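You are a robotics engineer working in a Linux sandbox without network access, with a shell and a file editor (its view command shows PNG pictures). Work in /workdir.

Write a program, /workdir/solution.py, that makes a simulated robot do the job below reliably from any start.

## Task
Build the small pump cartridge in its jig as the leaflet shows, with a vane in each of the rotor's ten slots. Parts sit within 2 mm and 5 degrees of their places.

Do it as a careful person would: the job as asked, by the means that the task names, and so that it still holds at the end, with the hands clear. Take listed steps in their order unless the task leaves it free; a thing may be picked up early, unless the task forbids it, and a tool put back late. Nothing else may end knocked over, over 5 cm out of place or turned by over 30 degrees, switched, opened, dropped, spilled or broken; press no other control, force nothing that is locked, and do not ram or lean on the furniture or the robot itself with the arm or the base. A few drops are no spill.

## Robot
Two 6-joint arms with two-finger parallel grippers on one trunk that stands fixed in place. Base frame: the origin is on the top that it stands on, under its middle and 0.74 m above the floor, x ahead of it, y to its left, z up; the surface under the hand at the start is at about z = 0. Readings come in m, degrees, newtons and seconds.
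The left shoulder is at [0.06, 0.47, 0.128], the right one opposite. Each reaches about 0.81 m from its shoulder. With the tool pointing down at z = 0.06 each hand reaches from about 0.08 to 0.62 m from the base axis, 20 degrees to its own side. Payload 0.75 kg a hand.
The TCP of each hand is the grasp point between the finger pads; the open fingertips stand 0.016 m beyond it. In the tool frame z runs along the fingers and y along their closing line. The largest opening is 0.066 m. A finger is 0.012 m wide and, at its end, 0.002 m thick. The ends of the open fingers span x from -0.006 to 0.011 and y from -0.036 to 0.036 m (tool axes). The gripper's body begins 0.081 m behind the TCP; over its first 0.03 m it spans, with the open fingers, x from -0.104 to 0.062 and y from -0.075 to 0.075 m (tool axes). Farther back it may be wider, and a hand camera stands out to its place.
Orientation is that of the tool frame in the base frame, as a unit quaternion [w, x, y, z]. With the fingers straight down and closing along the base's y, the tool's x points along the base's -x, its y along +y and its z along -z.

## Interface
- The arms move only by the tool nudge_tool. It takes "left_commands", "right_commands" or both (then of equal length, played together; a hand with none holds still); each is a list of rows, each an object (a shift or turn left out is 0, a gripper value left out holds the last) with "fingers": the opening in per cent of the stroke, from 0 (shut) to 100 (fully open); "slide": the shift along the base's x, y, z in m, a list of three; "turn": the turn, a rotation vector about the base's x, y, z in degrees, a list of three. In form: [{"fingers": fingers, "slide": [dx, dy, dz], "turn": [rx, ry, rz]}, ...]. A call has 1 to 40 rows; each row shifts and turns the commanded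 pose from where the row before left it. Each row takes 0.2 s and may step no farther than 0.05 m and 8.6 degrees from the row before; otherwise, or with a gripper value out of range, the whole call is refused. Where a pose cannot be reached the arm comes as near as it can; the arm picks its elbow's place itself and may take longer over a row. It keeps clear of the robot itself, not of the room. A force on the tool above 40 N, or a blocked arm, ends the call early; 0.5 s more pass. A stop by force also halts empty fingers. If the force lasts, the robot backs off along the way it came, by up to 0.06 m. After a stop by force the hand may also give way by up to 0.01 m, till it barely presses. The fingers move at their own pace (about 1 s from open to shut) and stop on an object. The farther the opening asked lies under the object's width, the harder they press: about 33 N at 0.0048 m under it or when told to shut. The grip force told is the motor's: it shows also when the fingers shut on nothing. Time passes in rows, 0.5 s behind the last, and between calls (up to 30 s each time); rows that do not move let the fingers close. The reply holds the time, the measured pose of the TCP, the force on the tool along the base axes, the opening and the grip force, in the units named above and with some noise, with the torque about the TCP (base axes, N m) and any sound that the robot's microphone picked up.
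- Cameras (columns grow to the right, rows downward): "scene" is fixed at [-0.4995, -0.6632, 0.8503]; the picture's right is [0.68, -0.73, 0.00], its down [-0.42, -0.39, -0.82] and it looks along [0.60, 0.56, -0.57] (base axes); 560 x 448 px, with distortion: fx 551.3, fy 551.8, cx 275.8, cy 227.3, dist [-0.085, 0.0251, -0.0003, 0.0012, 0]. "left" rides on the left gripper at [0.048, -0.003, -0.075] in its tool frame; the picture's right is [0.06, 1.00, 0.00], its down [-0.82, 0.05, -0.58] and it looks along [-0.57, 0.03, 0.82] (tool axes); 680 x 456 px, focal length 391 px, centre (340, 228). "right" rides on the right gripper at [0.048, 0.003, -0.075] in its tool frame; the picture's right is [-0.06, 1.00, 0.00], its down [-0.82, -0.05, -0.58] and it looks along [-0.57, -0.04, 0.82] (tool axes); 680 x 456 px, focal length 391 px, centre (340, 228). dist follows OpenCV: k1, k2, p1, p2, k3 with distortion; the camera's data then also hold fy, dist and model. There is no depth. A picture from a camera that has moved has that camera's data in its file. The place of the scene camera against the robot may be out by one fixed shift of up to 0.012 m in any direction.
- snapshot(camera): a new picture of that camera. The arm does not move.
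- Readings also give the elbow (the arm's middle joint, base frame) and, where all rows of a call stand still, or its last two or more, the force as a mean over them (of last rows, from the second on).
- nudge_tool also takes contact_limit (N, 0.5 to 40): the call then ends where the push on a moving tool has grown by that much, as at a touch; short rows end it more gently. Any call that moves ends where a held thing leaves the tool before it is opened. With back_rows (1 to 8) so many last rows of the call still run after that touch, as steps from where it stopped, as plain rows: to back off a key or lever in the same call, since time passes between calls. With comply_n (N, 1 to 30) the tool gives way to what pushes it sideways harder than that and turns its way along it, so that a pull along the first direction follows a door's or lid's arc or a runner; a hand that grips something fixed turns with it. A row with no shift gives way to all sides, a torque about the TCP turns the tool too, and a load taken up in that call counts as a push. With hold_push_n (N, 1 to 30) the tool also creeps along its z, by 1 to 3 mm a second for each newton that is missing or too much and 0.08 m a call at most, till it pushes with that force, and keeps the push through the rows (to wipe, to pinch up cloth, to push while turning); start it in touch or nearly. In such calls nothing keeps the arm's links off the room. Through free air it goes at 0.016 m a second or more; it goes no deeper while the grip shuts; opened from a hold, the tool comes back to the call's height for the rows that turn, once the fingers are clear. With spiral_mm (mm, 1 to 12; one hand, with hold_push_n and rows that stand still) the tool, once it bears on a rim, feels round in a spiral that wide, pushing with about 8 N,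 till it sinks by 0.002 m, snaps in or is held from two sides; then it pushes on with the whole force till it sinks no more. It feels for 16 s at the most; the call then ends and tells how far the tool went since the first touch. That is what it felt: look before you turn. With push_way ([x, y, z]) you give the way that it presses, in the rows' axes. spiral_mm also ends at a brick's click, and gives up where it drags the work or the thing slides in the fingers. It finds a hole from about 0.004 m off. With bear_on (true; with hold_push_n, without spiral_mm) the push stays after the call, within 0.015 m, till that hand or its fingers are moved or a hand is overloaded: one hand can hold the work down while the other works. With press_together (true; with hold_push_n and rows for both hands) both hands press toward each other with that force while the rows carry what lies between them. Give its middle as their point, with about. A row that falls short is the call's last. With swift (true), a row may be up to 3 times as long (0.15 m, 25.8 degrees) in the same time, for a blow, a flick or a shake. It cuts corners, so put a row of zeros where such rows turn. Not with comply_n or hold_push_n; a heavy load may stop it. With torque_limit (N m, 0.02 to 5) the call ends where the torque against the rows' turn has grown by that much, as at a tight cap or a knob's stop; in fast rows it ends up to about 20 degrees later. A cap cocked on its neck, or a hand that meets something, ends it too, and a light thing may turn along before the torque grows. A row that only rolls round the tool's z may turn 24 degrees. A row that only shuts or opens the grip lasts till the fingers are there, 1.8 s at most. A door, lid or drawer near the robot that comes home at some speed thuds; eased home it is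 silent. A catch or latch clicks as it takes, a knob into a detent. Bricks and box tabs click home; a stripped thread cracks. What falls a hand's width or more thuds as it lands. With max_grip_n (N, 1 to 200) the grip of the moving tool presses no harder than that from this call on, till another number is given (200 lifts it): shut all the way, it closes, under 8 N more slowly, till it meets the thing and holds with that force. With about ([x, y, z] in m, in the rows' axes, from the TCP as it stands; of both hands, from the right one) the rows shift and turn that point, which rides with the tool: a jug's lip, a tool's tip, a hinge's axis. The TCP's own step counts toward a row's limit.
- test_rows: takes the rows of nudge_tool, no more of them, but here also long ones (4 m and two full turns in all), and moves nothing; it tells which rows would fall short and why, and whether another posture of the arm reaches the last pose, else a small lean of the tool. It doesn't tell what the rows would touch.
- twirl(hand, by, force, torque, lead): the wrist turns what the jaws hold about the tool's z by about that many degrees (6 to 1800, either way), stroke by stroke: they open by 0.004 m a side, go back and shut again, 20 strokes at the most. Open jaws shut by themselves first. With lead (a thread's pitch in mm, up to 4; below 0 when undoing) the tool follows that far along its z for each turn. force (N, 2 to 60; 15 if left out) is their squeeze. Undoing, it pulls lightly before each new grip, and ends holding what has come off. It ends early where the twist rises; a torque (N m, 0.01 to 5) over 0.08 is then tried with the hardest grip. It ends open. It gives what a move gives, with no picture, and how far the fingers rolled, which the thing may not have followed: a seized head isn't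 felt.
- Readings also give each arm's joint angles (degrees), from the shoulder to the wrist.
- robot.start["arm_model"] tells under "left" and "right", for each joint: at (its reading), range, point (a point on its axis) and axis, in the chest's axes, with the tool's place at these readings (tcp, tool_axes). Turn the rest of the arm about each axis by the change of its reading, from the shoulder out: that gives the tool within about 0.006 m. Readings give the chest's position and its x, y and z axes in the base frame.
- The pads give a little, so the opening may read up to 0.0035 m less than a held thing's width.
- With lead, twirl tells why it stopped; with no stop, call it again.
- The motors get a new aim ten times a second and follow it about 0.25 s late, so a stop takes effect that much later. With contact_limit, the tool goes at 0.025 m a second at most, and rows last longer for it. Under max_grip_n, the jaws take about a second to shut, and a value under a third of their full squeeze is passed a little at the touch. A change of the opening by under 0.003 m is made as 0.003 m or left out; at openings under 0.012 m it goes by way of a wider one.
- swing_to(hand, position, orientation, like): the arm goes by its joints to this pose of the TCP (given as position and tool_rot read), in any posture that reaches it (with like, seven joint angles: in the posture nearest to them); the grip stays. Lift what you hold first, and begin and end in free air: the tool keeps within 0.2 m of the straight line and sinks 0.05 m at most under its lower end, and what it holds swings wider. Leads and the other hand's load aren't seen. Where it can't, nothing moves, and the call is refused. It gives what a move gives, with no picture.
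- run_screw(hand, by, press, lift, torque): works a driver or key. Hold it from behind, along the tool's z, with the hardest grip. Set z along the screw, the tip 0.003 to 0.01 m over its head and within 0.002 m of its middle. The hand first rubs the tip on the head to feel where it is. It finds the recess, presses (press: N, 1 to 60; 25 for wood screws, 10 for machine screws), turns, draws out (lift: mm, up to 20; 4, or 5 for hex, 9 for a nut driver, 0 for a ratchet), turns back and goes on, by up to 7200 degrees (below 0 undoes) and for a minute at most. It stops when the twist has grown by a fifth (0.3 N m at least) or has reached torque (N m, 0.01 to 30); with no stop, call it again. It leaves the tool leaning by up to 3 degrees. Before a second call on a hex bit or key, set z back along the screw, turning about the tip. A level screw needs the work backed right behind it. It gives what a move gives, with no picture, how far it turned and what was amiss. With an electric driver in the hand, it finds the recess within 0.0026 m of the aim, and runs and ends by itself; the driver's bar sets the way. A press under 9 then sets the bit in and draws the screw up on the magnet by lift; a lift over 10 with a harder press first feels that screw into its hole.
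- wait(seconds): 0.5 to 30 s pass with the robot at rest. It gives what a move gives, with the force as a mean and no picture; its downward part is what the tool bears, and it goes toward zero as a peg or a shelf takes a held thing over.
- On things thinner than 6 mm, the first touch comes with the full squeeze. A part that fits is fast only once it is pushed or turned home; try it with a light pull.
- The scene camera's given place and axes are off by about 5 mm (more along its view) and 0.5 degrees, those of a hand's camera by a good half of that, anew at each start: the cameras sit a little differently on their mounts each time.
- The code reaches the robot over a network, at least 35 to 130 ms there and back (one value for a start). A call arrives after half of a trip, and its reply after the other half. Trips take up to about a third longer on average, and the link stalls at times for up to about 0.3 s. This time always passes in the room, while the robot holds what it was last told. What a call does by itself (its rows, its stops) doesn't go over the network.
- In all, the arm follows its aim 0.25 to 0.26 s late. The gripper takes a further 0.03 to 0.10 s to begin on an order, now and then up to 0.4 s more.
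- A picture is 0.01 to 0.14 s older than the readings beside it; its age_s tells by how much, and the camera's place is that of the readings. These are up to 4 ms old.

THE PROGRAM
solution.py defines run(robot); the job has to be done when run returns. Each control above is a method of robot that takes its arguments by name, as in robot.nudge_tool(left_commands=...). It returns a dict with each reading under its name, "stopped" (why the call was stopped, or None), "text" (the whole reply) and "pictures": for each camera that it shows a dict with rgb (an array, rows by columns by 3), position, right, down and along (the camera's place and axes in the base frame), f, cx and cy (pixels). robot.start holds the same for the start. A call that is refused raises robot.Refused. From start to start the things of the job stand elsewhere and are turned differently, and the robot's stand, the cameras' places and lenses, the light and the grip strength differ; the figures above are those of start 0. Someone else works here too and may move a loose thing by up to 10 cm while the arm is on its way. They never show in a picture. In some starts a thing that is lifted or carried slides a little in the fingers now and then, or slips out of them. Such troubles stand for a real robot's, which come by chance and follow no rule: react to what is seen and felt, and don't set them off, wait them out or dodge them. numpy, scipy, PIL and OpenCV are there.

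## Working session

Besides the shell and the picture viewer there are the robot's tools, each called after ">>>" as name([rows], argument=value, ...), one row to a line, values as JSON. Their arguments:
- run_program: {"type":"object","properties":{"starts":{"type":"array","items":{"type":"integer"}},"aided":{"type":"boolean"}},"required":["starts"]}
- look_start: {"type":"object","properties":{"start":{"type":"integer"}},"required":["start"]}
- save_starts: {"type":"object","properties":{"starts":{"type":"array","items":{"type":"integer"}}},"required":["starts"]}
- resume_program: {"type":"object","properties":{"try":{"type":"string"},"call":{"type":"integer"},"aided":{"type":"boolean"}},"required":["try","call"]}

Start 0 reads:
time_s: 0.0
left_position: [0.3339, 0.1134, 0.2266]
left_tool_rot: [-0.005, 0.003, 1.0, 0.006]
left_force: [-1.2, 0.2, -0.5]
left_wrist_torque: [0.02, -0.01, 0.0]
left_gripper_width: 0.066
left_grip_force: 0.0
left_joint angles: [52.5, 19.2, 0.0, 64.2, 0.1, 97.6, 52.1]
left_elbow: [0.1539, 0.347, 0.3918]
right_position: [0.2953, -0.1943, 0.2987]
right_tool_rot: [-0.004, -0.003, 1.0, -0.003]
right_force: [-0.8, 0.0, -0.1]
right_wrist_torque: [0.02, -0.05, 0.02]
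right_gripper_width: 0.066
right_grip_force: 0.0
right_joint angles: [49.5, 2.8, 0.0, 73.1, 0.1, 104.8, 49.2]
right_elbow: [0.1079, -0.4138, 0.4251]
chest position: [-0.0002, -0.0, 0.1279]
chest axes: [[1.0, -0.0002, 0.0], [0.0002, 1.0, 0.0], [0.0, 0.0, 1.0]]
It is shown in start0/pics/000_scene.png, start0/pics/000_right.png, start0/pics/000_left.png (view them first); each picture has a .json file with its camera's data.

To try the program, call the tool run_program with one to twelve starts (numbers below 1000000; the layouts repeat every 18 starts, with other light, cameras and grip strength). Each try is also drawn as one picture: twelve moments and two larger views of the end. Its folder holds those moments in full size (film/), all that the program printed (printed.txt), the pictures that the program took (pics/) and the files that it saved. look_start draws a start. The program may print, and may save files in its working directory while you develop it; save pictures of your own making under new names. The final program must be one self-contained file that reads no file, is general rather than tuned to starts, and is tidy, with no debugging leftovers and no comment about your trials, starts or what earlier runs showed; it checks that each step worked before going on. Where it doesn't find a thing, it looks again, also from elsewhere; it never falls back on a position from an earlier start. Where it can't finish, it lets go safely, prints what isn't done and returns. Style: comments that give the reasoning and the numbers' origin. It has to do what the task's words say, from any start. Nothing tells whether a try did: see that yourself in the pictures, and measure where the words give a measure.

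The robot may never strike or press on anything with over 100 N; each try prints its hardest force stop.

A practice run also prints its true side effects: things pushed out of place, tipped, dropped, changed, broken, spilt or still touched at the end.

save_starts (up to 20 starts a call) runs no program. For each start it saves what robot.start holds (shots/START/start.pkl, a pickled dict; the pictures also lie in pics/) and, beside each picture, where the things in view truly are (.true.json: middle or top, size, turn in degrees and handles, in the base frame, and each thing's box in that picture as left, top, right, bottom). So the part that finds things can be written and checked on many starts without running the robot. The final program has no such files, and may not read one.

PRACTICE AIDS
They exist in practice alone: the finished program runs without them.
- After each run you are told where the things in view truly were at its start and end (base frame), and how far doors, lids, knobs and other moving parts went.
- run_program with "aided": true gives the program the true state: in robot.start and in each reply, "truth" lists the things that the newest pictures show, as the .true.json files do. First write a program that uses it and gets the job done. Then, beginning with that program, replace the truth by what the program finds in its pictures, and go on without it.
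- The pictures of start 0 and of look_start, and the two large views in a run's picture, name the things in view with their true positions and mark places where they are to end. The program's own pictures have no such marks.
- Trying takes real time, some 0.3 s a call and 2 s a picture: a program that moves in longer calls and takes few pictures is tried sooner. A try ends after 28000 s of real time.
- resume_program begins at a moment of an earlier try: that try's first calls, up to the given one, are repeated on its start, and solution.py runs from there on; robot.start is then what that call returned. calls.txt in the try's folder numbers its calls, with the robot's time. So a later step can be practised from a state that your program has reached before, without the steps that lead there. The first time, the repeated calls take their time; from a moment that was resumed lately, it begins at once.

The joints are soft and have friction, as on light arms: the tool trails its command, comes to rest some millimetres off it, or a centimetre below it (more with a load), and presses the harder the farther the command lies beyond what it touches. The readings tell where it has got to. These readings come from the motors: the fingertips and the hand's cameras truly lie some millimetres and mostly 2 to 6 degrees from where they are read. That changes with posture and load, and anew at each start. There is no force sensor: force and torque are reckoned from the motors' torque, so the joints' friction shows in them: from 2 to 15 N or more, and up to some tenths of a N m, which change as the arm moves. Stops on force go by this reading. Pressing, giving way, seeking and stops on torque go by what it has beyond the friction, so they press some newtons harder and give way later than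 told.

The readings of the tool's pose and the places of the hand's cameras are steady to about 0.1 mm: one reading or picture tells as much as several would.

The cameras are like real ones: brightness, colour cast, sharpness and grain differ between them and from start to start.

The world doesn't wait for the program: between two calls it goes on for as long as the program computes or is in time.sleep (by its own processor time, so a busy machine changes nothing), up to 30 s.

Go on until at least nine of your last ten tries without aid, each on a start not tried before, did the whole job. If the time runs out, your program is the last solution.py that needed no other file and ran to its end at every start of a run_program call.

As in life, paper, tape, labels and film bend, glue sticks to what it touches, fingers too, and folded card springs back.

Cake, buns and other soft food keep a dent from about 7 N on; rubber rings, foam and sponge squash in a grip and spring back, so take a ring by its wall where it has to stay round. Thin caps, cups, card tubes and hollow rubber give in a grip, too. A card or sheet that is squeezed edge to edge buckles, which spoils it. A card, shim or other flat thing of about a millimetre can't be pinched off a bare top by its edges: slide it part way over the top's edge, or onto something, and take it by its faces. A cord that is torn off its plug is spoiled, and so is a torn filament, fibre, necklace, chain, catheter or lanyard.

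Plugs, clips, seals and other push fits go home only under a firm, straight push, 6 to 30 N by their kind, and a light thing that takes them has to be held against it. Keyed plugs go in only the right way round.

```bash
cd /workdir; ls -laR . | head -50; cat start0/pics/*.json; nproc; free -g; python3 -V
```

```text
.:
total 16
drwxr-xr-x  4 agent agent 4096 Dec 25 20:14 .
drwxr-xr-x 22 root  root  4096 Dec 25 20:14 ..
drwxr-xr-x  2 agent agent 4096 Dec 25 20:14 pics
drwxr-xr-x  3 agent agent 4096 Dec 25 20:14 start0

./pics:
total 8
drwxr-xr-x 2 agent agent 4096 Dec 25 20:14 .
drwxr-xr-x 4 agent agent 4096 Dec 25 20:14 ..

./start0:
total 12
drwxr-xr-x 3 agent agent 4096 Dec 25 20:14 .
drwxr-xr-x 4 agent agent 4096 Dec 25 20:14 ..
drwxr-xr-x 2 agent agent 4096 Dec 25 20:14 pics

./start0/pics:
total 1140
drwxr-xr-x 2 agent agent   4096 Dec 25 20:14 .
drwxr-xr-x 3 agent agent   4096 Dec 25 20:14 ..
-rw-r--r-- 1 agent agent    196 Jan  1  1970 000_left.json
-rw-r--r-- 1 agent agent 351601 Jan  1  1970 000_left.png
-rw-r--r-- 1 agent agent    201 Jan  1  1970 000_right.json
-rw-r--r-- 1 agent agent 421935 Jan  1  1970 000_right.png
-rw-r--r-- 1 agent agent    276 Jan  1  1970 000_scene.json
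-rw-r--r-- 1 agent agent 366392 Jan  1  1970 000_scene.png
{"position": [0.2867, 0.1098, 0.302], "right": [-0.0537, 0.9985, 0.0118], "down": [0.823, 0.0376, 0.5668], "along": [0.5654, 0.0401, -0.8238], "f": 390.9, "cx": 340.0, "cy": 228.0, "age_s": 0.013}{"position": [0.2483, -0.1913, 0.3751], "right": [0.0555, 0.9984, -0.0096], "down": [0.8216, -0.0401, 0.5687], "along": [0.5674, -0.0394, -0.8225], "f": 390.9, "cx": 340.0, "cy": 228.0, "age_s": 0.031}{"position": [-0.4995, -0.6632, 0.8503], "right": [0.6826, -0.7308, 0.0], "down": [-0.4163, -0.3889, -0.8219], "along": [0.6006, 0.561, -0.5697], "f": 551.3, "cx": 275.8, "cy": 227.3, "fy": 551.8, "dist": [-0.085, 0.0251, -0.0003, 0.0012, 0], "model": "radial", "age_s": 0.07}2
               total        used        free      shared  buff/cache   available
Mem:               3           0           3           0           0           3
Swap:              0           0           0
Python 3.13.15
```

View /workdir/start0/pics/000_scene.png

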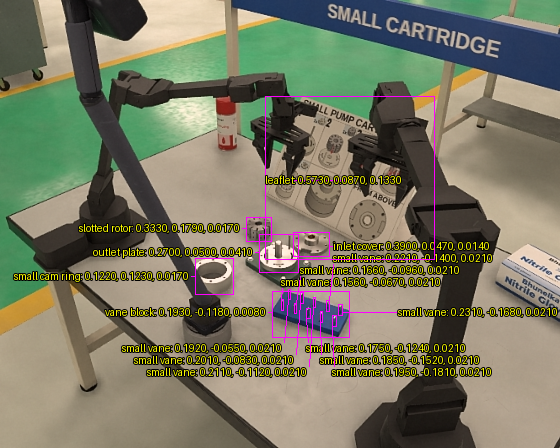

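View /workdir/start0/pics/000_right.png

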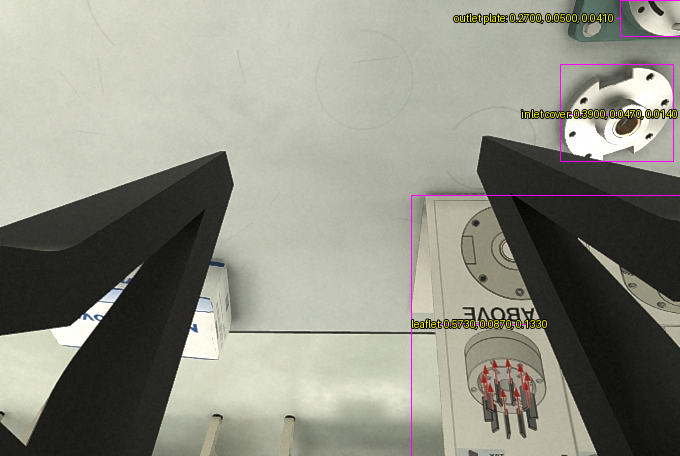

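View /workdir/start0/pics/000_left.png

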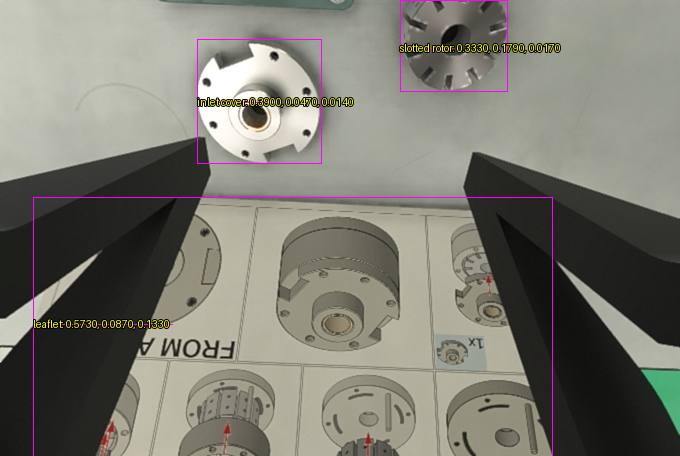

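>>> save_starts(starts=[0,1,2,3,4,5,6,7,8,9,10,11,12,13,14,15,16,17])

```text
shots/0: start.pkl, pics/000_scene.true.json, pics/000_right.true.json, pics/000_left.true.json
shots/1: start.pkl, pics/000_scene.true.json, pics/000_right.true.json, pics/000_left.true.json
shots/2: start.pkl, pics/000_scene.true.json, pics/000_right.true.json, pics/000_left.true.json
shots/3: start.pkl, pics/000_scene.true.json, pics/000_right.true.json, pics/000_left.true.json
shots/4: start.pkl, pics/000_scene.true.json, pics/000_right.true.json, pics/000_left.true.json
shots/5: start.pkl, pics/000_scene.true.json, pics/000_right.true.json, pics/000_left.true.json
shots/6: start.pkl, pics/000_scene.true.json, pics/000_right.true.json, pics/000_left.true.json
shots/7: start.pkl, pics/000_scene.true.json, pics/000_right.true.json, pics/000_left.true.json
shots/8: start.pkl, pics/000_scene.true.json, pics/000_right.true.json, pics/000_left.true.json
shots/9: start.pkl, pics/000_scene.true.json, pics/000_right.true.json, pics/000_left.true.json
shots/10: start.pkl, pics/000_scene.true.json, pics/000_right.true.json, pics/000_left.true.json
shots/11: start.pkl, pics/000_scene.true.json, pics/000_right.true.json, pics/000_left.true.json
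shots/12: start.pkl, pics/000_scene.true.json, pics/000_right.true.json, pics/000_left.true.json
shots/13: start.pkl, pics/000_scene.true.json, pics/000_right.true.json, pics/000_left.true.json
shots/14: start.pkl, pics/000_scene.true.json, pics/000_right.true.json, pics/000_left.true.json
shots/15: start.pkl, pics/000_scene.true.json, pics/000_right.true.json, pics/000_left.true.json
shots/16: start.pkl, pics/000_scene.true.json, pics/000_right.true.json, pics/000_left.true.json
shots/17: start.pkl, pics/000_scene.true.json, pics/000_right.true.json, pics/000_left.true.json
```

```bash
cd /workdir; cat shots/0/pics/000_scene.true.json; echo; cat shots/0/pics/000_left.true.json; echo; python3 -c "
import pickle,pprint
d=pickle.load(open('shots/0/start.pkl','rb'))
for k,v in d.items():
    if k=='pictures':
        for c,p in v.items(): print(c,{a:(b if a!='rgb' else b.shape) for a,b in p.items()})
    else: print(k,':',v)
"; pip list 2>/dev/null
```

```text
{"time_s": 0.0, "things": [{"name": "slotted rotor", "centre": [0.333, 0.179, 0.017], "size": [0.062, 0.062, 0.034], "yaw": 109.0, "tilt": 0, "foot_top_z": [0.0, 0.034], "box": [246, 217, 271, 241]}, {"name": "small cam ring", "centre": [0.122, 0.123, 0.017], "size": [0.092, 0.092, 0.034], "yaw": 135.0, "tilt": 0, "foot_top_z": [0.0, 0.034], "box": [195, 258, 233, 294]}, {"name": "inlet cover", "centre": [0.39, 0.047, 0.014], "size": [0.088, 0.092, 0.028], "yaw": 22.0, "tilt": 0, "foot_top_z": [0.0, 0.028], "box": [293, 232, 329, 256]}, {"name": "small vane", "centre": [0.156, -0.067, 0.021], "size": [0.01, 0.003, 0.034], "yaw": 19.0, "tilt": 0, "foot_top_z": [0.004, 0.038], "box": [281, 299, 283, 310]}, {"name": "small vane", "centre": [0.166, -0.096, 0.021], "size": [0.01, 0.003, 0.034], "yaw": 19.0, "tilt": 0, "foot_top_z":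 [0.004, 0.038], "box": [294, 303, 296, 313]}, {"name": "small vane", "centre": [0.175, -0.124, 0.021], "size": [0.01, 0.003, 0.034], "yaw": 19.0, "tilt": 0, "foot_top_z": [0.004, 0.038], "box": [306, 308, 310, 318]}, {"name": "small vane", "centre": [0.185, -0.152, 0.021], "size": [0.01, 0.003, 0.034], "yaw": 19.0, "tilt": 0, "foot_top_z": [0.004, 0.038], "box": [320, 311, 322, 322]}, {"name": "small vane", "centre": [0.195, -0.181, 0.021], "size": [0.01, 0.003, 0.034], "yaw": 19.0, "tilt": 0, "foot_top_z": [0.004, 0.038], "box": [332, 315, 336, 326]}, {"name": "small vane", "centre": [0.192, -0.055, 0.021], "size": [0.01, 0.003, 0.034], "yaw": 19.0, "tilt": 0, "foot_top_z": [0.004, 0.038], "box": [288, 289, 290, 299]}, {"name": "small vane", "centre": [0.201, -0.083, 0.021], "size": [0.01, 0.003, 0.034], "yaw": 19.0, "tilt": 0, "foot_top_z": [0.004, 0.038], "box": [300, 292, 303, 303]}, {"name": "small vane", "centre": [0.211, -0.112, 0.021], "size": [0.01, 0.003, 0.034], "yaw": 19.0, "tilt": 0, "foot_top_z": [0.004, 0.038], "box": [313, 297, 315, 307]}, {"name": "small vane", "centre": [0.221, -0.14, 0.021], "size": [0.01, 0.003, 0.034], "yaw": 19.0, "tilt": 0, "foot_top_z": [0.004, 0.038], "box": [326, 300, 329, 311]}, {"name": "small vane", "centre": [0.231, -0.168, 0.021], "size": [0.01, 0.003, 0.034], "yaw": 19.0, "tilt": 0, "foot_top_z": [0.004, 0.038], "box": [338, 304, 342, 315]}, {"name": "outlet plate", "centre": [0.27, 0.05, 0.041], "size": [0.092, 0.092, 0.069], "yaw": -90.0, "tilt": 0, "foot_top_z": [0.006, 0.075], "box": [259, 234, 298, 272]}, {"name": "leaflet", "centre": [0.573, 0.087, 0.133], "size": [0.42, 0.193, 0.265], "yaw": -91.0, "tilt": 0, "foot_top_z": [0.0, 0.265], "box": [265, 96, 434, 259]}, {"name": "vane block", "centre": [0.193, -0.118, 0.008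], "size": [0.154, 0.072, 0.016], "yaw": -71.0, "tilt": 0, "foot_top_z": [0.0, 0.016], "box": [272, 291, 349, 337]}]}
{"time_s": 0.0, "things": [{"name": "slotted rotor", "centre": [0.333, 0.179, 0.017], "size": [0.062, 0.062, 0.034], "yaw": 109.0, "tilt": 0, "foot_top_z": [0.0, 0.034], "box": [400, 0, 507, 91]}, {"name": "small cam ring", "centre": [0.122, 0.123, 0.017], "size": [0.092, 0.092, 0.034], "yaw": 135.0, "tilt": 0, "foot_top_z": [0.0, 0.034]}, {"name": "inlet cover", "centre": [0.39, 0.047, 0.014], "size": [0.088, 0.092, 0.028], "yaw": 22.0, "tilt": 0, "foot_top_z": [0.0, 0.028], "box": [197, 39, 321, 163]}, {"name": "small vane", "centre": [0.156, -0.067, 0.021], "size": [0.01, 0.003, 0.034], "yaw": 19.0, "tilt": 0, "foot_top_z": [0.004, 0.038]}, {"name": "small vane", "centre": [0.166, -0.096, 0.021], "size": [0.01, 0.003, 0.034], "yaw": 19.0, "tilt": 0, "foot_top_z": [0.004, 0.038]}, {"name": "small vane", "centre": [0.175, -0.124, 0.021], "size": [0.01, 0.003, 0.034], "yaw": 19.0, "tilt": 0, "foot_top_z": [0.004, 0.038]}, {"name": "small vane", "centre": [0.185, -0.152, 0.021], "size": [0.01, 0.003, 0.034], "yaw": 19.0, "tilt": 0, "foot_top_z": [0.004, 0.038]}, {"name": "small vane", "centre": [0.195, -0.181, 0.021], "size": [0.01, 0.003, 0.034], "yaw": 19.0, "tilt": 0, "foot_top_z": [0.004, 0.038]}, {"name": "small vane", "centre": [0.192, -0.055, 0.021], "size": [0.01, 0.003, 0.034], "yaw": 19.0, "tilt": 0, "foot_top_z": [0.004, 0.038]}, {"name": "small vane", "centre": [0.201, -0.083, 0.021], "size": [0.01, 0.003, 0.034], "yaw": 19.0, "tilt": 0, "foot_top_z": [0.004, 0.038]}, {"name": "small vane", "centre": [0.211, -0.112, 0.021], "size": [0.01, 0.003, 0.034], "yaw": 19.0, "tilt": 0, "foot_top_z": [0.004, 0.038]}, {"name": "small vane", "centre": [0.221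, -0.14, 0.021], "size": [0.01, 0.003, 0.034], "yaw": 19.0, "tilt": 0, "foot_top_z": [0.004, 0.038]}, {"name": "small vane", "centre": [0.231, -0.168, 0.021], "size": [0.01, 0.003, 0.034], "yaw": 19.0, "tilt": 0, "foot_top_z": [0.004, 0.038]}, {"name": "outlet plate", "centre": [0.27, 0.05, 0.041], "size": [0.092, 0.092, 0.069], "yaw": -90.0, "tilt": 0, "foot_top_z": [0.006, 0.075]}, {"name": "leaflet", "centre": [0.573, 0.087, 0.133], "size": [0.42, 0.193, 0.265], "yaw": -91.0, "tilt": 0, "foot_top_z": [0.0, 0.265], "box": [33, 197, 552, 456]}, {"name": "vane block", "centre": [0.193, -0.118, 0.008], "size": [0.154, 0.072, 0.016], "yaw": -71.0, "tilt": 0, "foot_top_z": [0.0, 0.016]}]}
stopped : None
text : time_s: 0.0
left_position: [0.3339, 0.1134, 0.2266]
left_tool_rot: [-0.005, 0.003, 1.0, 0.006]
left_force: [-1.2, 0.2, -0.5]
left_wrist_torque: [0.02, -0.01, 0.0]
left_gripper_width: 0.066
left_grip_force: 0.0
left_joint angles: [52.5, 19.2, 0.0, 64.2, 0.1, 97.6, 52.1]
left_elbow: [0.1539, 0.347, 0.3918]
right_position: [0.2953, -0.1943, 0.2987]
right_tool_rot: [-0.004, -0.003, 1.0, -0.003]
right_force: [-0.8, 0.0, -0.1]
right_wrist_torque: [0.02, -0.05, 0.02]
right_gripper_width: 0.066
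right_grip_force: 0.0
right_joint angles: [49.5, 2.8, 0.0, 73.1, 0.1, 104.8, 49.2]
right_elbow: [0.1079, -0.4138, 0.4251]
chest position: [-0.0002, -0.0, 0.1279]
chest axes: [[1.0, -0.0002, 0.0], [0.0002, 1.0, 0.0], [0.0, 0.0, 1.0]]
time_s : 0.0
left_position : [0.3339, 0.1134, 0.2266]
left_tool_rot : [-0.005, 0.003, 1.0, 0.006]
left_force : [-1.2, 0.2, -0.5]
left_wrist_torque : [0.02, -0.01, 0.0]
left_gripper_width : 0.066
left_grip_force : 0.0
left_joint angles : [52.5, 19.2, 0.0, 64.2, 0.1, 97.6, 52.1]
left_elbow : [0.1539, 0.347, 0.3918]
right_position : [0.2953, -0.1943, 0.2987]
right_tool_rot : [-0.004, -0.003, 1.0, -0.003]
right_force : [-0.8, 0.0, -0.1]
right_wrist_torque : [0.02, -0.05, 0.02]
right_gripper_width : 0.066
right_grip_force : 0.0
right_joint angles : [49.5, 2.8, 0.0, 73.1, 0.1, 104.8, 49.2]
right_elbow : [0.1079, -0.4138, 0.4251]
chest position : [-0.0002, -0.0, 0.1279]
chest axes : [[1.0, -0.0002, 0.0], [0.0002, 1.0, 0.0], [0.0, 0.0, 1.0]]
scene {'position': array([-0.4995, -0.6632,  0.8503]), 'right': array([ 0.6826, -0.7308,  0.    ]), 'down': array([-0.4163, -0.3889, -0.8219]), 'along': array([ 0.6006,  0.561 , -0.5697]), 'f': 551.3, 'cx': 275.8, 'cy': 227.3, 'fy': 551.8, 'dist': array([-0.085 ,  0.0251, -0.0003,  0.0012,  0.    ]), 'model': 'radial', 'age_s': 0.07, 'rgb': (448, 560, 3)}
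right {'position': array([ 0.2483, -0.1913,  0.3751]), 'right': array([ 0.0555,  0.9984, -0.0096]), 'down': array([ 0.8216, -0.0401,  0.5687]), 'along': array([ 0.5674, -0.0394, -0.8225]), 'f': 390.9, 'cx': 340.0, 'cy': 228.0, 'age_s': 0.031, 'rgb': (456, 680, 3)}
left {'position': array([0.2867, 0.1098, 0.302 ]), 'right': array([-0.0537,  0.9985,  0.0118]), 'down': array([0.823 , 0.0376, 0.5668]), 'along': array([ 0.5654,  0.0401, -0.8238]), 'f': 390.9, 'cx': 340.0, 'cy': 228.0, 'age_s': 0.013, 'rgb': (456, 680, 3)}
arm_model : {'left': {'at': [52.47, 19.22, 0.0, 64.18, 0.05, 97.57, 52.1], 'range': [[-175.0, 175.0], [-104.0, 70.0], [0.0, 0.0], [2.0, 178.0], [-175.0, 175.0], [-105.0, 126.0], [-175.0, 175.0]], 'point': [[0.06, 0.47, -0.048], [0.06, 0.47, 0.0], [0.06, 0.47, 0.0], [0.1544, 0.3471, 0.2637], [0.2754, 0.1895, 0.2867], [0.336, 0.1107, 0.2982], [0.3348, 0.1121, 0.1934]], 'axis': [[0.0, 0.0, -1.0], [0.793, 0.6092, 0.0], [0.0, 0.0, 0.0], [0.793, 0.6092, 0.0], [-0.6051, 0.7878, -0.1149], [0.7931, 0.6091, -0.0009], [0.0111, -0.0129, 0.9999]], 'slides': [False, False, False, False, False, False, False], 'tcp': [0.3338, 0.1133, 0.0985], 'tool_axes': [[-0.9999, 0.0057, 0.0104], [0.0058, 0.9999, 0.0129], [-0.0103, 0.0129, -0.9999]]}, 'right': {'at': [49.47, 2.76, 0.0, 73.05, 0.1, 104.85, 49.18], 'range': [[-175.0, 175.0], [-104.0, 70.0], [0.0, 0.0], [2.0, 178.0], [-175.0, 175.0], [-105.0, 126.0], [-175.0, 175.0]], 'point': [[0.06, -0.47, -0.048], [0.06, -0.47, 0.0], [0.06, -0.47, 0.0], [0.108, -0.4138, 0.2968], [0.2341, -0.2664, 0.3458], [0.2971, -0.1927, 0.3703], [0.2961, -0.1935, 0.2656]], 'axis': [[0.0, 0.0, 1.0], [-0.7601, 0.6498, 0.0], [0.0, 0.0, 0.0], [-0.7601, 0.6498, 0.0], [0.63, 0.7369, 0.2451], [-0.7603, 0.6495, 0.0017], [-0.0088, -0.0077, -0.9999]], 'slides':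 [False, False, False, False, False, False, False], 'tcp': [0.2954, -0.1943, 0.1706], 'tool_axes': [[-1.0, -0.0047, 0.008], [-0.0048, 1.0, -0.0076], [-0.008, -0.0077, -0.9999]]}}
```

```bash
cd /workdir; python3 -c "
from PIL import Image
ims=[Image.open(f'shots/{i}/pics/000_scene.png') for i in range(18)]
for k in range(2):
    W=Image.new('RGB',(560*3,448*3))
    for j in range(9): W.paste(ims[k*9+j],((j%3)*560,(j//3)*448))
    W.save(f'pics/scenes{k}.png')
"
```

```text
(no output)
```

View /workdir/pics/scenes0.png

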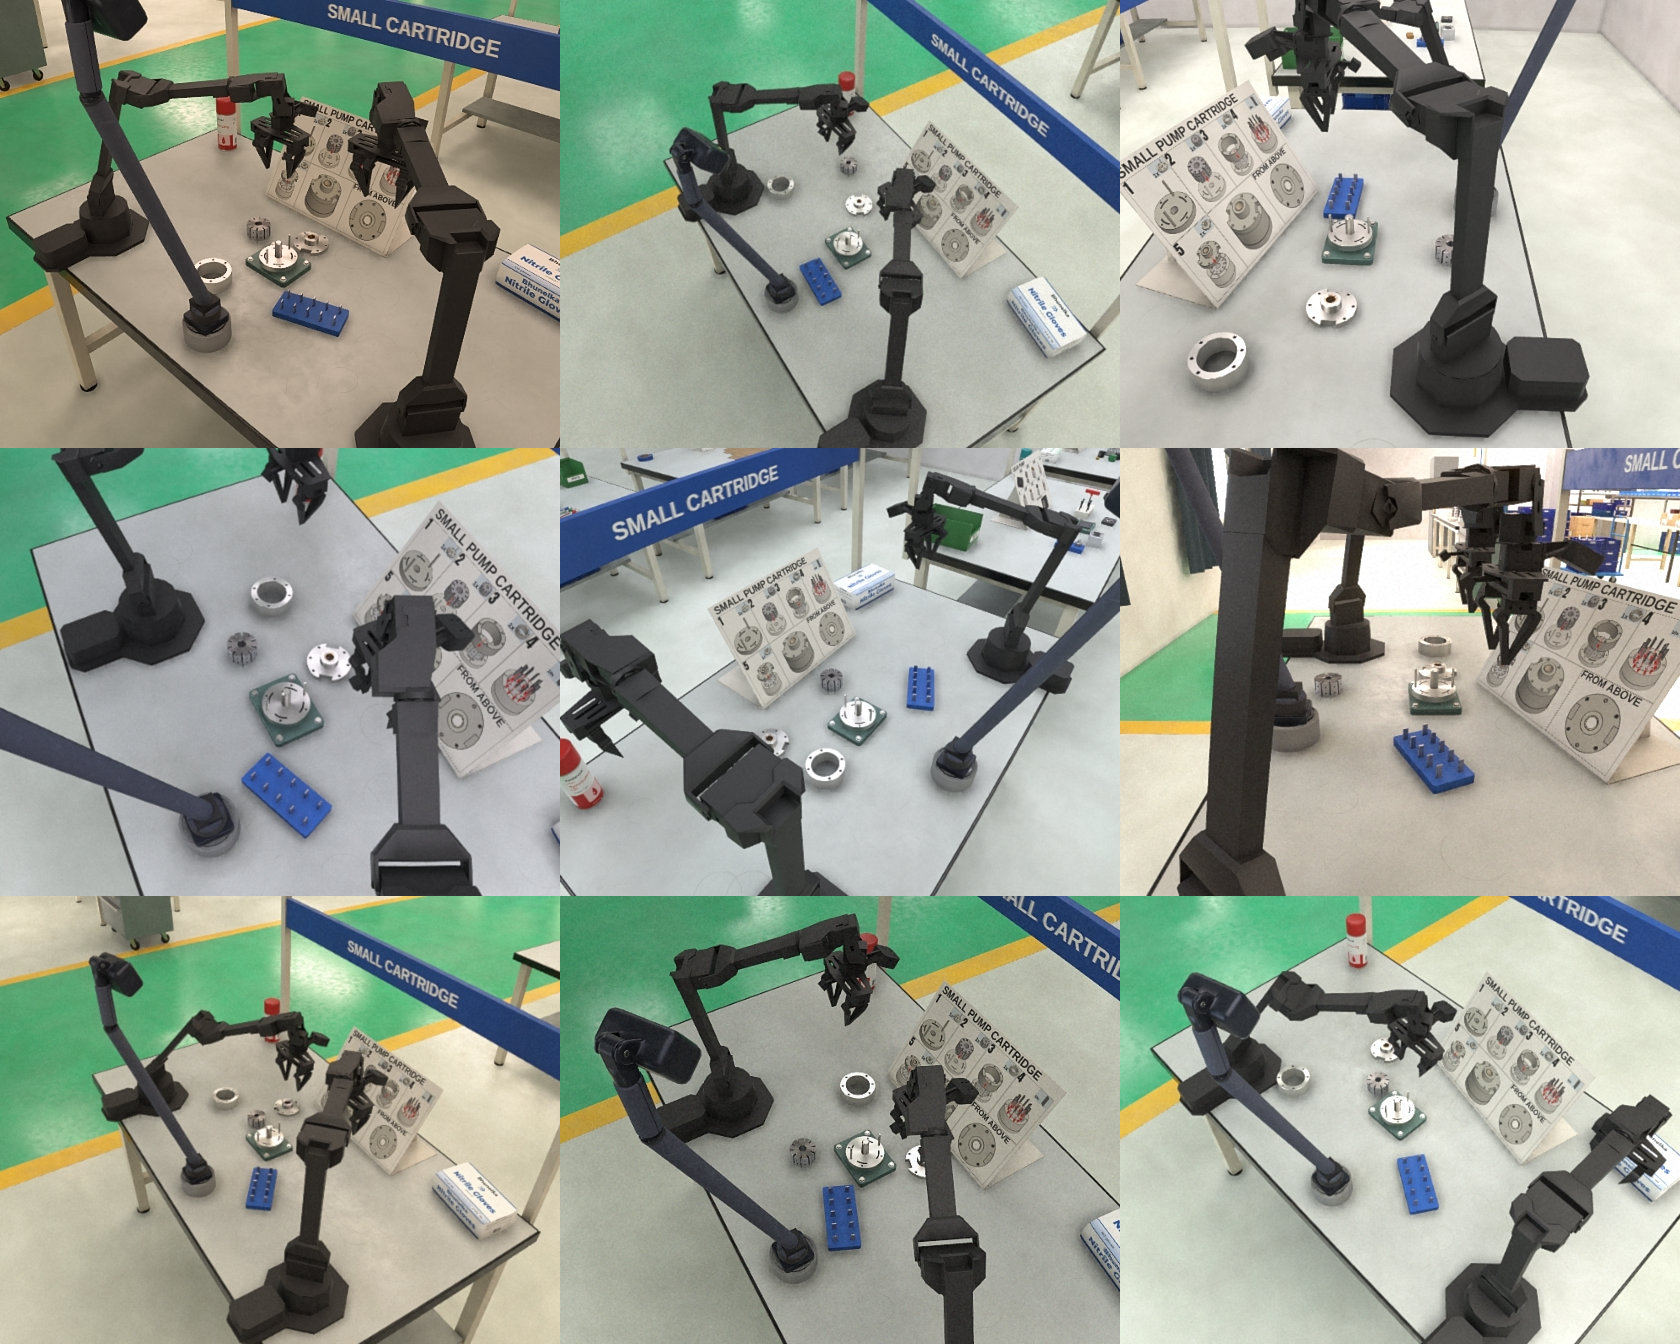

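View /workdir/pics/scenes1.png

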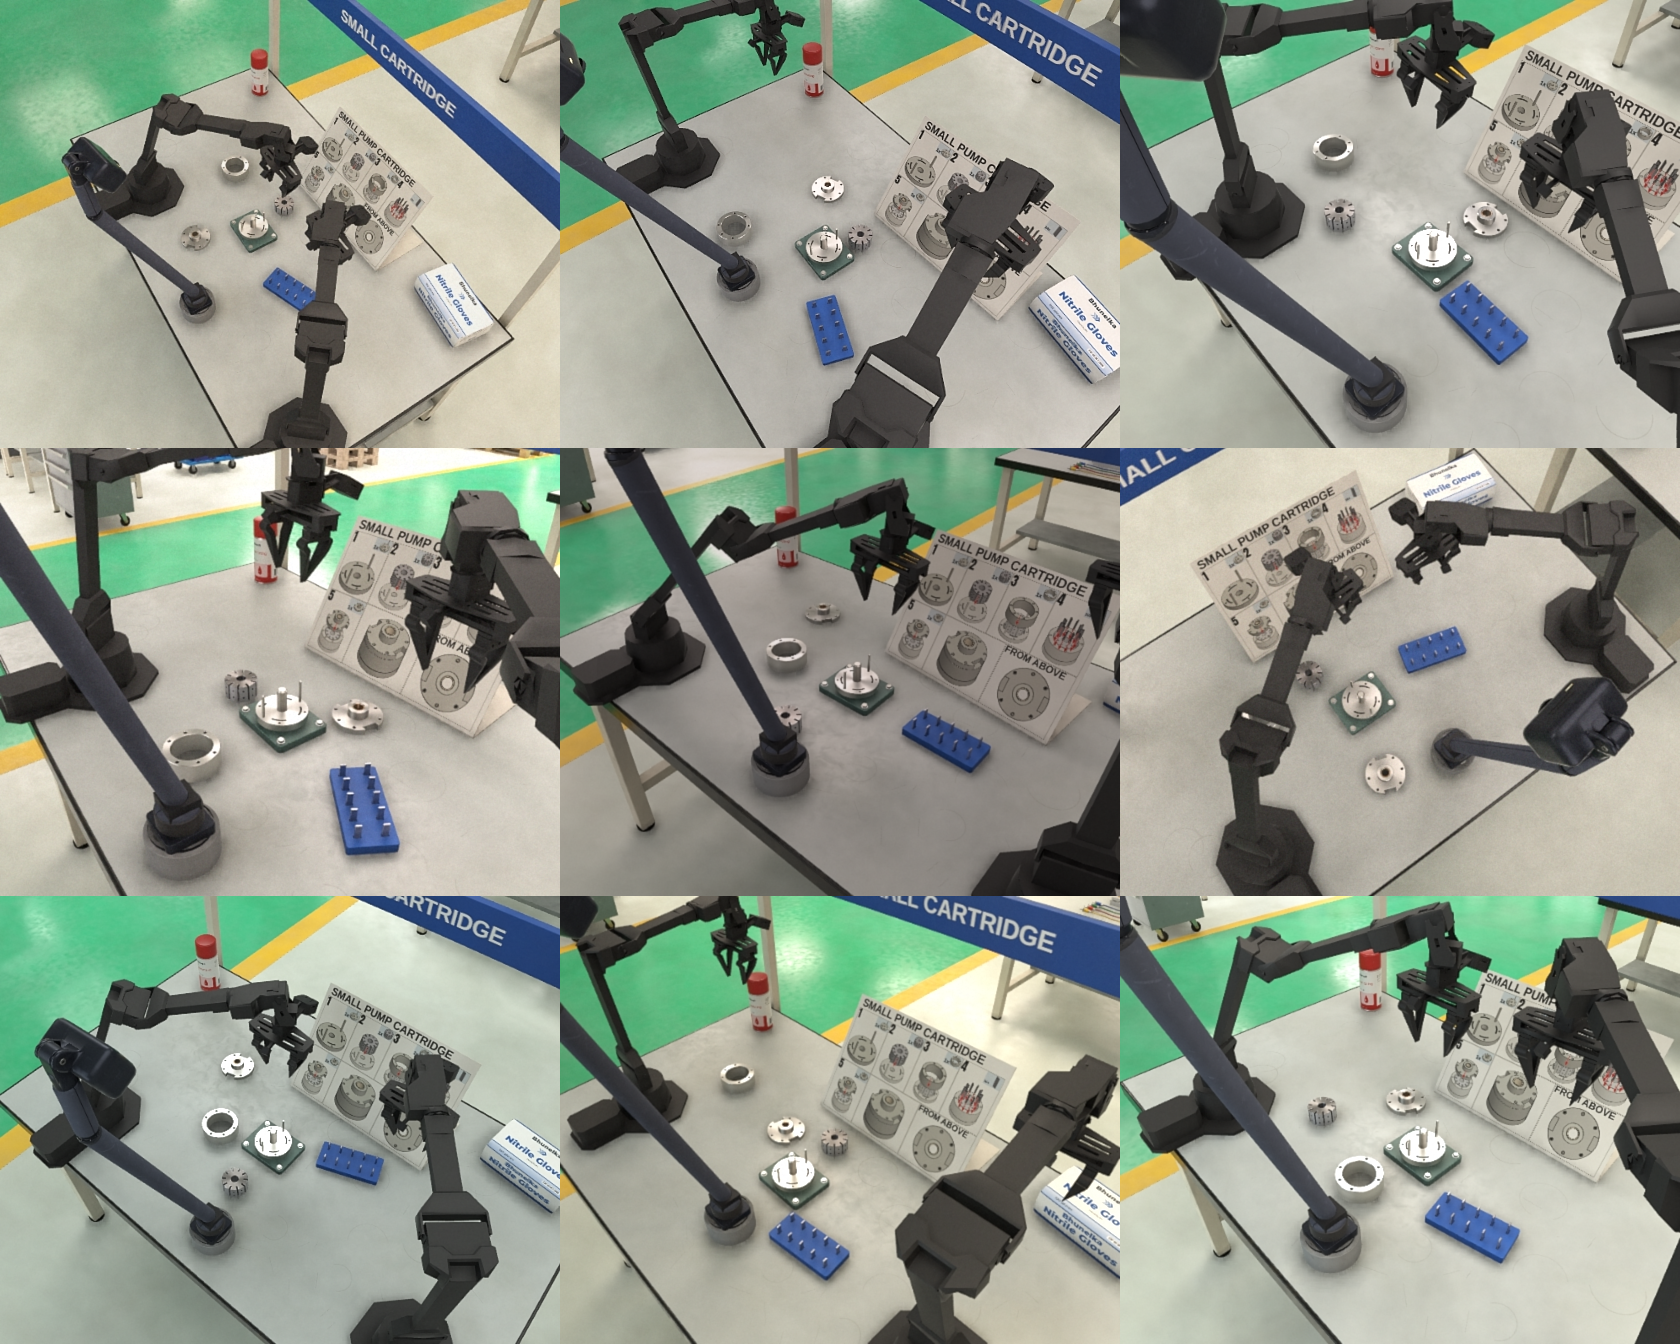

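```bash
cd /workdir; python3 -c "
import json,pickle
for i in range(18):
    t=json.load(open(f'shots/{i}/pics/000_scene.true.json'))['things']
    d=pickle.load(open(f'shots/{i}/start.pkl','rb'))
    print(i,' | '.join(f\"{x['name'].split()[-1]} {x['centre'][0]:.3f},{x['centre'][1]:.3f} {x['yaw']:.0f}\" for x in t if x['name']!='small vane'), sum(x['name']=='small vane' for x in t), set(tuple(x['size']) for x in t if x['name']=='small vane'))
    print('    ',d['left_position'],d['right_position'],d['pictures']['scene']['position'],d['pictures']['left']['f'],d['pictures']['right']['f'],d['chest position'])
"; python3 -c "import scipy,cv2,numpy;print(scipy.__version__,cv2.__version__,numpy.__version__)"; python3 -c "import matplotlib"; python3 -c "import mujoco"; which gcc cc
```

```text
0 rotor 0.333,0.179 109 | ring 0.122,0.123 135 | cover 0.390,0.047 22 | plate 0.270,0.050 -90 | leaflet 0.573,0.087 -91 | block 0.193,-0.118 -71 10 {(0.01, 0.003, 0.034)}
     [0.3339, 0.1134, 0.2266] [0.2953, -0.1943, 0.2987] [-0.4995 -0.6632  0.8503] 390.9 390.9 [-0.0002, -0.0, 0.1279]
1 rotor 0.461,0.345 -161 | ring 0.206,0.384 45 | cover 0.397,0.178 62 | plate 0.270,0.050 -90 | leaflet 0.605,-0.026 -91 | block 0.129,-0.011 -94 0 set()
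     [0.3406, 0.2432, 0.2719] [0.344, -0.0779, 0.2263] [-0.2925 -0.7927  1.4785] 390.9 390.9 [0.0001, -0.0001, 0.1279]
2 rotor 0.063,0.178 92 | ring 0.438,0.478 107 | cover 0.279,0.340 -89 | block 0.308,-0.015 -91 | plate 0.270,0.150 -90 | leaflet 0.525,0.127 -105 10 {(0.01, 0.003, 0.034)}
     [0.2923, 0.2, 0.314] [0.3469, -0.0669, 0.2263] [0.1146 0.9482 0.6511] 390.9 390.9 [-0.0, -0.0001, 0.1281]
3 rotor 0.201,0.313 138 | ring 0.319,0.413 97 | cover 0.349,0.207 50 | block 0.142,-0.004 -69 | plate 0.220,0.150 -90 | leaflet 0.544,0.085 -93 10 {(0.01, 0.003, 0.034)}
     [0.3458, 0.3739, 0.2874] [0.2886, -0.007, 0.2255] [-0.0136 -0.2679  0.8796] 390.9 390.9 [-0.0, 0.0, 0.1278]
4 rotor 0.412,-0.072 -142 | ring 0.237,0.174 100 | cover 0.396,0.193 -159 | lid 0.620,0.560 -80 | can 0.620,0.560 -80 | block 0.198,-0.204 -62 | leaflet 0.589,-0.092 -90 9 {(0.01, 0.003, 0.034)}
     [0.3966, 0.4707, 0.2979] [0.3149, -0.3539, 0.3034] [-0.1394  0.608   0.8288] 390.9 390.9 [0.0001, -0.0002, 0.128]
5 rotor 0.040,0.198 -147 | ring 0.302,0.461 -63 | cover 0.293,0.291 155 | plate 0.270,0.150 -90 | block 0.245,-0.080 -67 | leaflet 0.535,0.079 -71 10 {(0.01, 0.003, 0.034)}
     [0.3302, 0.1224, 0.2264] [0.3237, -0.1401, 0.2272] [ 0.1808 -0.6951  0.418 ] 390.9 390.9 [0.0001, -0.0001, 0.1281]
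6 rotor 0.291,0.164 -179 | ring 0.256,0.321 -69 | cover 0.421,0.179 174 | plate 0.270,0.050 -90 | leaflet 0.604,-0.055 -91 | block 0.148,-0.114 -128 | gloves 0.620,-0.480 -98 5 {(0.01, 0.003, 0.034)}
     [0.3498, 0.0399, 0.2256] [0.3601, -0.2099, 0.2279] [-0.4124 -1.0954  1.1578] 390.9 390.9 [0.0002, -0.0001, 0.128]
7 rotor 0.146,0.233 161 | ring 0.365,0.338 65 | cover 0.388,0.067 162 | plate 0.270,0.150 -90 | block 0.140,0.039 -115 | leaflet 0.560,0.144 -90 10 {(0.01, 0.003, 0.034)}
     [0.3091, 0.3207, 0.3176] [0.2892, 0.0017, 0.225] [-0.167  -0.4601  1.1122] 390.9 390.9 [0.0, 0.0, 0.128]
8 rotor 0.301,0.160 -8 | ring 0.135,0.329 -84 | cover 0.410,0.244 -157 | plate 0.270,0.050 -90 | gloves 0.620,-0.480 -98 | block 0.160,-0.137 -122 | leaflet 0.534,-0.099 -103 8 {(0.01, 0.003, 0.034)}
     [0.288, 0.0225, 0.2259] [0.3952, -0.4705, 0.2183] [-0.3471 -0.5788  1.2102] 390.9 390.9 [-0.0, -0.0001, 0.1278]
9 rotor 0.401,0.178 77 | ring 0.341,0.398 -104 | cover 0.102,0.220 -139 | plate 0.270,0.150 -90 | block 0.257,-0.091 -69 | leaflet 0.599,0.046 -88 | gloves 0.620,-0.380 -98 2 {(0.01, 0.003, 0.034)}
     [0.3344, 0.11, 0.2269] [0.3187, -0.1515, 0.2274] [-0.202  -0.7333  1.4352] 390.9 390.9 [0.0001, -0.0001, 0.128]
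10 rotor 0.317,-0.075 -81 | ring 0.065,0.143 -80 | cover 0.348,0.115 25 | lid 0.570,0.510 -80 | can 0.570,0.510 -80 | leaflet 0.515,-0.229 -85 | block 0.108,-0.229 -110 7 {(0.01, 0.003, 0.034)}
     [0.3953, 0.4702, 0.2028] [0.2958, -0.3848, 0.3542] [-0.0968 -0.5408  0.945 ] 390.9 390.9 [0.0001, 0.0001, 0.1282]
11 rotor 0.195,0.345 -82 | ring 0.302,0.509 72 | cover 0.417,0.143 173 | block 0.235,-0.015 -93 | plate 0.270,0.150 -90 | leaflet 0.586,0.065 -89 10 {(0.01, 0.003, 0.034)}
     [0.3372, 0.247, 0.2626] [0.3513, -0.0364, 0.2284] [-0.182  -0.2578  0.8072] 390.9 390.9 [0.0002, -0.0, 0.128]
12 rotor 0.263,0.272 156 | ring 0.093,0.148 167 | cover 0.387,0.082 -99 | block 0.242,-0.086 -121 | plate 0.270,0.150 -90 | leaflet 0.584,0.142 -84 10 {(0.01, 0.003, 0.034)}
     [0.3082, 0.1725, 0.2766] [0.3324, -0.1177, 0.2268] [-0.1818 -0.4547  0.5841] 390.9 390.9 [-0.0002, 0.0001, 0.1279]
13 rotor 0.091,0.081 -116 | ring 0.251,0.240 156 | cover 0.457,0.316 -124 | plate 0.270,0.050 -90 | leaflet 0.496,-0.128 -97 | block 0.260,-0.174 -91 10 {(0.01, 0.003, 0.034)}
     [0.288, 0.0076, 0.2257] [0.3797, -0.38, 0.2708] [-0.3998 -0.4803  0.6865] 390.9 390.9 [-0.0001, -0.0001, 0.1278]
14 rotor 0.348,0.165 -52 | ring 0.330,0.306 -48 | cover 0.050,0.153 161 | plate 0.220,0.100 -90 | block 0.231,-0.116 -105 | leaflet 0.554,0.048 -91 | gloves 0.570,-0.430 -98 0 set()
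     [0.3439, 0.0784, 0.2258] [0.3163, -0.1566, 0.2276] [-0.1363  0.2554  1.2607] 390.9 390.9 [0.0001, -0.0, 0.128]
15 rotor 0.128,0.049 19 | ring 0.226,0.189 147 | cover 0.414,0.302 -167 | plate 0.270,0.050 -90 | block 0.353,-0.126 -71 | leaflet 0.548,-0.064 -91 | gloves 0.620,-0.480 -98 8 {(0.01, 0.003, 0.034)}
     [0.3409, 0.0892, 0.2263] [0.3308, -0.2543, 0.2602] [-0.3196 -0.4466  1.1575] 390.9 390.9 [-0.0001, 0.0001, 0.1281]
16 rotor 0.309,0.013 10 | ring 0.293,0.378 -160 | cover 0.260,0.134 -101 | lid 0.520,0.560 -80 | can 0.520,0.560 -80 | gloves 0.520,-0.530 -98 10 {(0.01, 0.003, 0.034)}
     [0.3963, 0.4697, 0.2564] [0.3163, -0.4604, 0.2623] [-0.2792 -0.6086  0.8706] 390.9 390.9 [0.0001, -0.0, 0.1279]
17 rotor 0.197,0.288 168 | ring 0.127,0.077 71 | cover 0.368,0.197 -119 | plate 0.270,0.050 -90 | block 0.205,-0.136 -78 | leaflet 0.551,-0.022 -87 10 {(0.01, 0.003, 0.034)}
     [0.283, 0.0546, 0.2694] [0.3135, -0.1627, 0.2758] [-0.2479 -0.4191  0.6949] 390.9 390.9 [0.0002, -0.0001, 0.1279]
1.16.1 4.12.0 2.3.5Traceback (most recent call last):
  File "<string>", line 1, in <module>
    import matplotlib
ModuleNotFoundError: No module named 'matplotlib'
which: no gcc in (/usr/local/sbin:/usr/local/bin:/usr/sbin:/usr/bin:/sbin:/bin)
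which: no cc in (/usr/local/sbin:/usr/local/bin:/usr/sbin:/usr/bin:/sbin:/bin)
```

```bash
mkdir -p /workdir/dev; cd /workdir; cat > dev/base.py <<'EOF'
import numpy as np, pickle, time
from scipy.spatial.transform import Rotation as Rot
DOWN=np.array([[-1.,0,0],[0,1,0],[0,0,-1]])
def Rz(d): return Rot.from_euler('z',d,degrees=True).as_matrix()
def Ry(d): return Rot.from_euler('y',d,degrees=True).as_matrix()
def Rx(d): return Rot.from_euler('x',d,degrees=True).as_matrix()
def q2R(q): return Rot.from_quat([q[1],q[2],q[3],q[0]]).as_matrix()
class Arm:
    def __init__(s,robot,h):
        s.r=robot;s.h=h;s.last=robot.start;s.n=0;s.log=[]
    @property
    def p(s): return np.array(s.last[s.h+'_position'])
    @property
    def R(s): return q2R(s.last[s.h+'_tool_rot'])
    def rows(s,rows,**k):
        s.last=s.r.nudge_tool(**{s.h+'_commands':rows},**k)
        if s.last['stopped']: print('STOP',s.last['stopped'])
        return s.last
    def rel(s,d,rv=(0,0,0),f=None,step=0.04,still=1,**k):
        d=np.array(d,float);rv=np.array(rv,float)
        n=int(max(1,np.ceil(np.linalg.norm(d)/step),np.ceil(np.linalg.norm(rv)/8)))
        row={'slide':list(map(float,d/n)),'turn':list(map(float,rv/n))}
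        if f is not None: row['fingers']=f
        return s.rows([row]*n+[{}]*still,**k)
    def go(s,p,R=None,f=None,**k):
        rv=Rot.from_matrix(R@s.R.T).as_rotvec(degrees=True) if R is not None else (0,0,0)
        return s.rel(np.array(p)-s.p,rv,f,**k)
    def snap(s,tag,cam=None):
        o=s.r.snapshot(camera=cam or s.h)
        pickle.dump(o,open(f'{tag}.pkl','wb'))
        return o
    def show(s,t=''):
        print(t,'t',s.last['time_s'],'p',s.p,'rv',np.round(Rot.from_matrix(s.R@DOWN.T).as_rotvec(degrees=True),2),'F',s.last[s.h+'_force'],'w',s.last[s.h+'_gripper_width'],s.last[s.h+'_grip_force'],'q',s.last[s.h+'_joint angles'])
EOF
cat > dev/e1.py <<'EOF'
def run(robot):
    L=Arm(robot,'left');Rr=Arm(robot,'right')
    Rr.go([0.3,-0.35,0.3],DOWN);Rr.show('R')
    print(Rr.last['text']); print(Rr.last.keys(), Rr.last['pictures'].keys())
    L.go([0.33,0.087,0.27],Ry(-20)@DOWN);L.show();o=L.snap('a0');print(o.keys(),o['text'])
    for i,(y,x,z) in enumerate([(0.23,0.46,0.24),(0.135,0.46,0.24),(0.04,0.46,0.24),(-0.05,0.46,0.24),(-0.03,0.41,0.14),(0.1,0.41,0.14),(0.23,0.41,0.14)]):
        L.go([x,y,z],Ry(-20)@DOWN);L.show();L.snap(f'b{i}')
    for i,(x,y) in enumerate([(0.27,0.05),(0.333,0.179),(0.39,0.047),(0.122,0.123)]):
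        L.go([L.p[0],L.p[1],0.16],DOWN)
        L.go([x-0.03,y,0.13 if i==0 else 0.09],DOWN);L.show();L.snap(f'c{i}')
        L.go([x-0.03,y,0.13 if i==0 else 0.09],Ry(20)@DOWN);L.show();L.snap(f'd{i}')
EOF
cat dev/base.py dev/e1.py > solution.py
```

```text
(no output)
```

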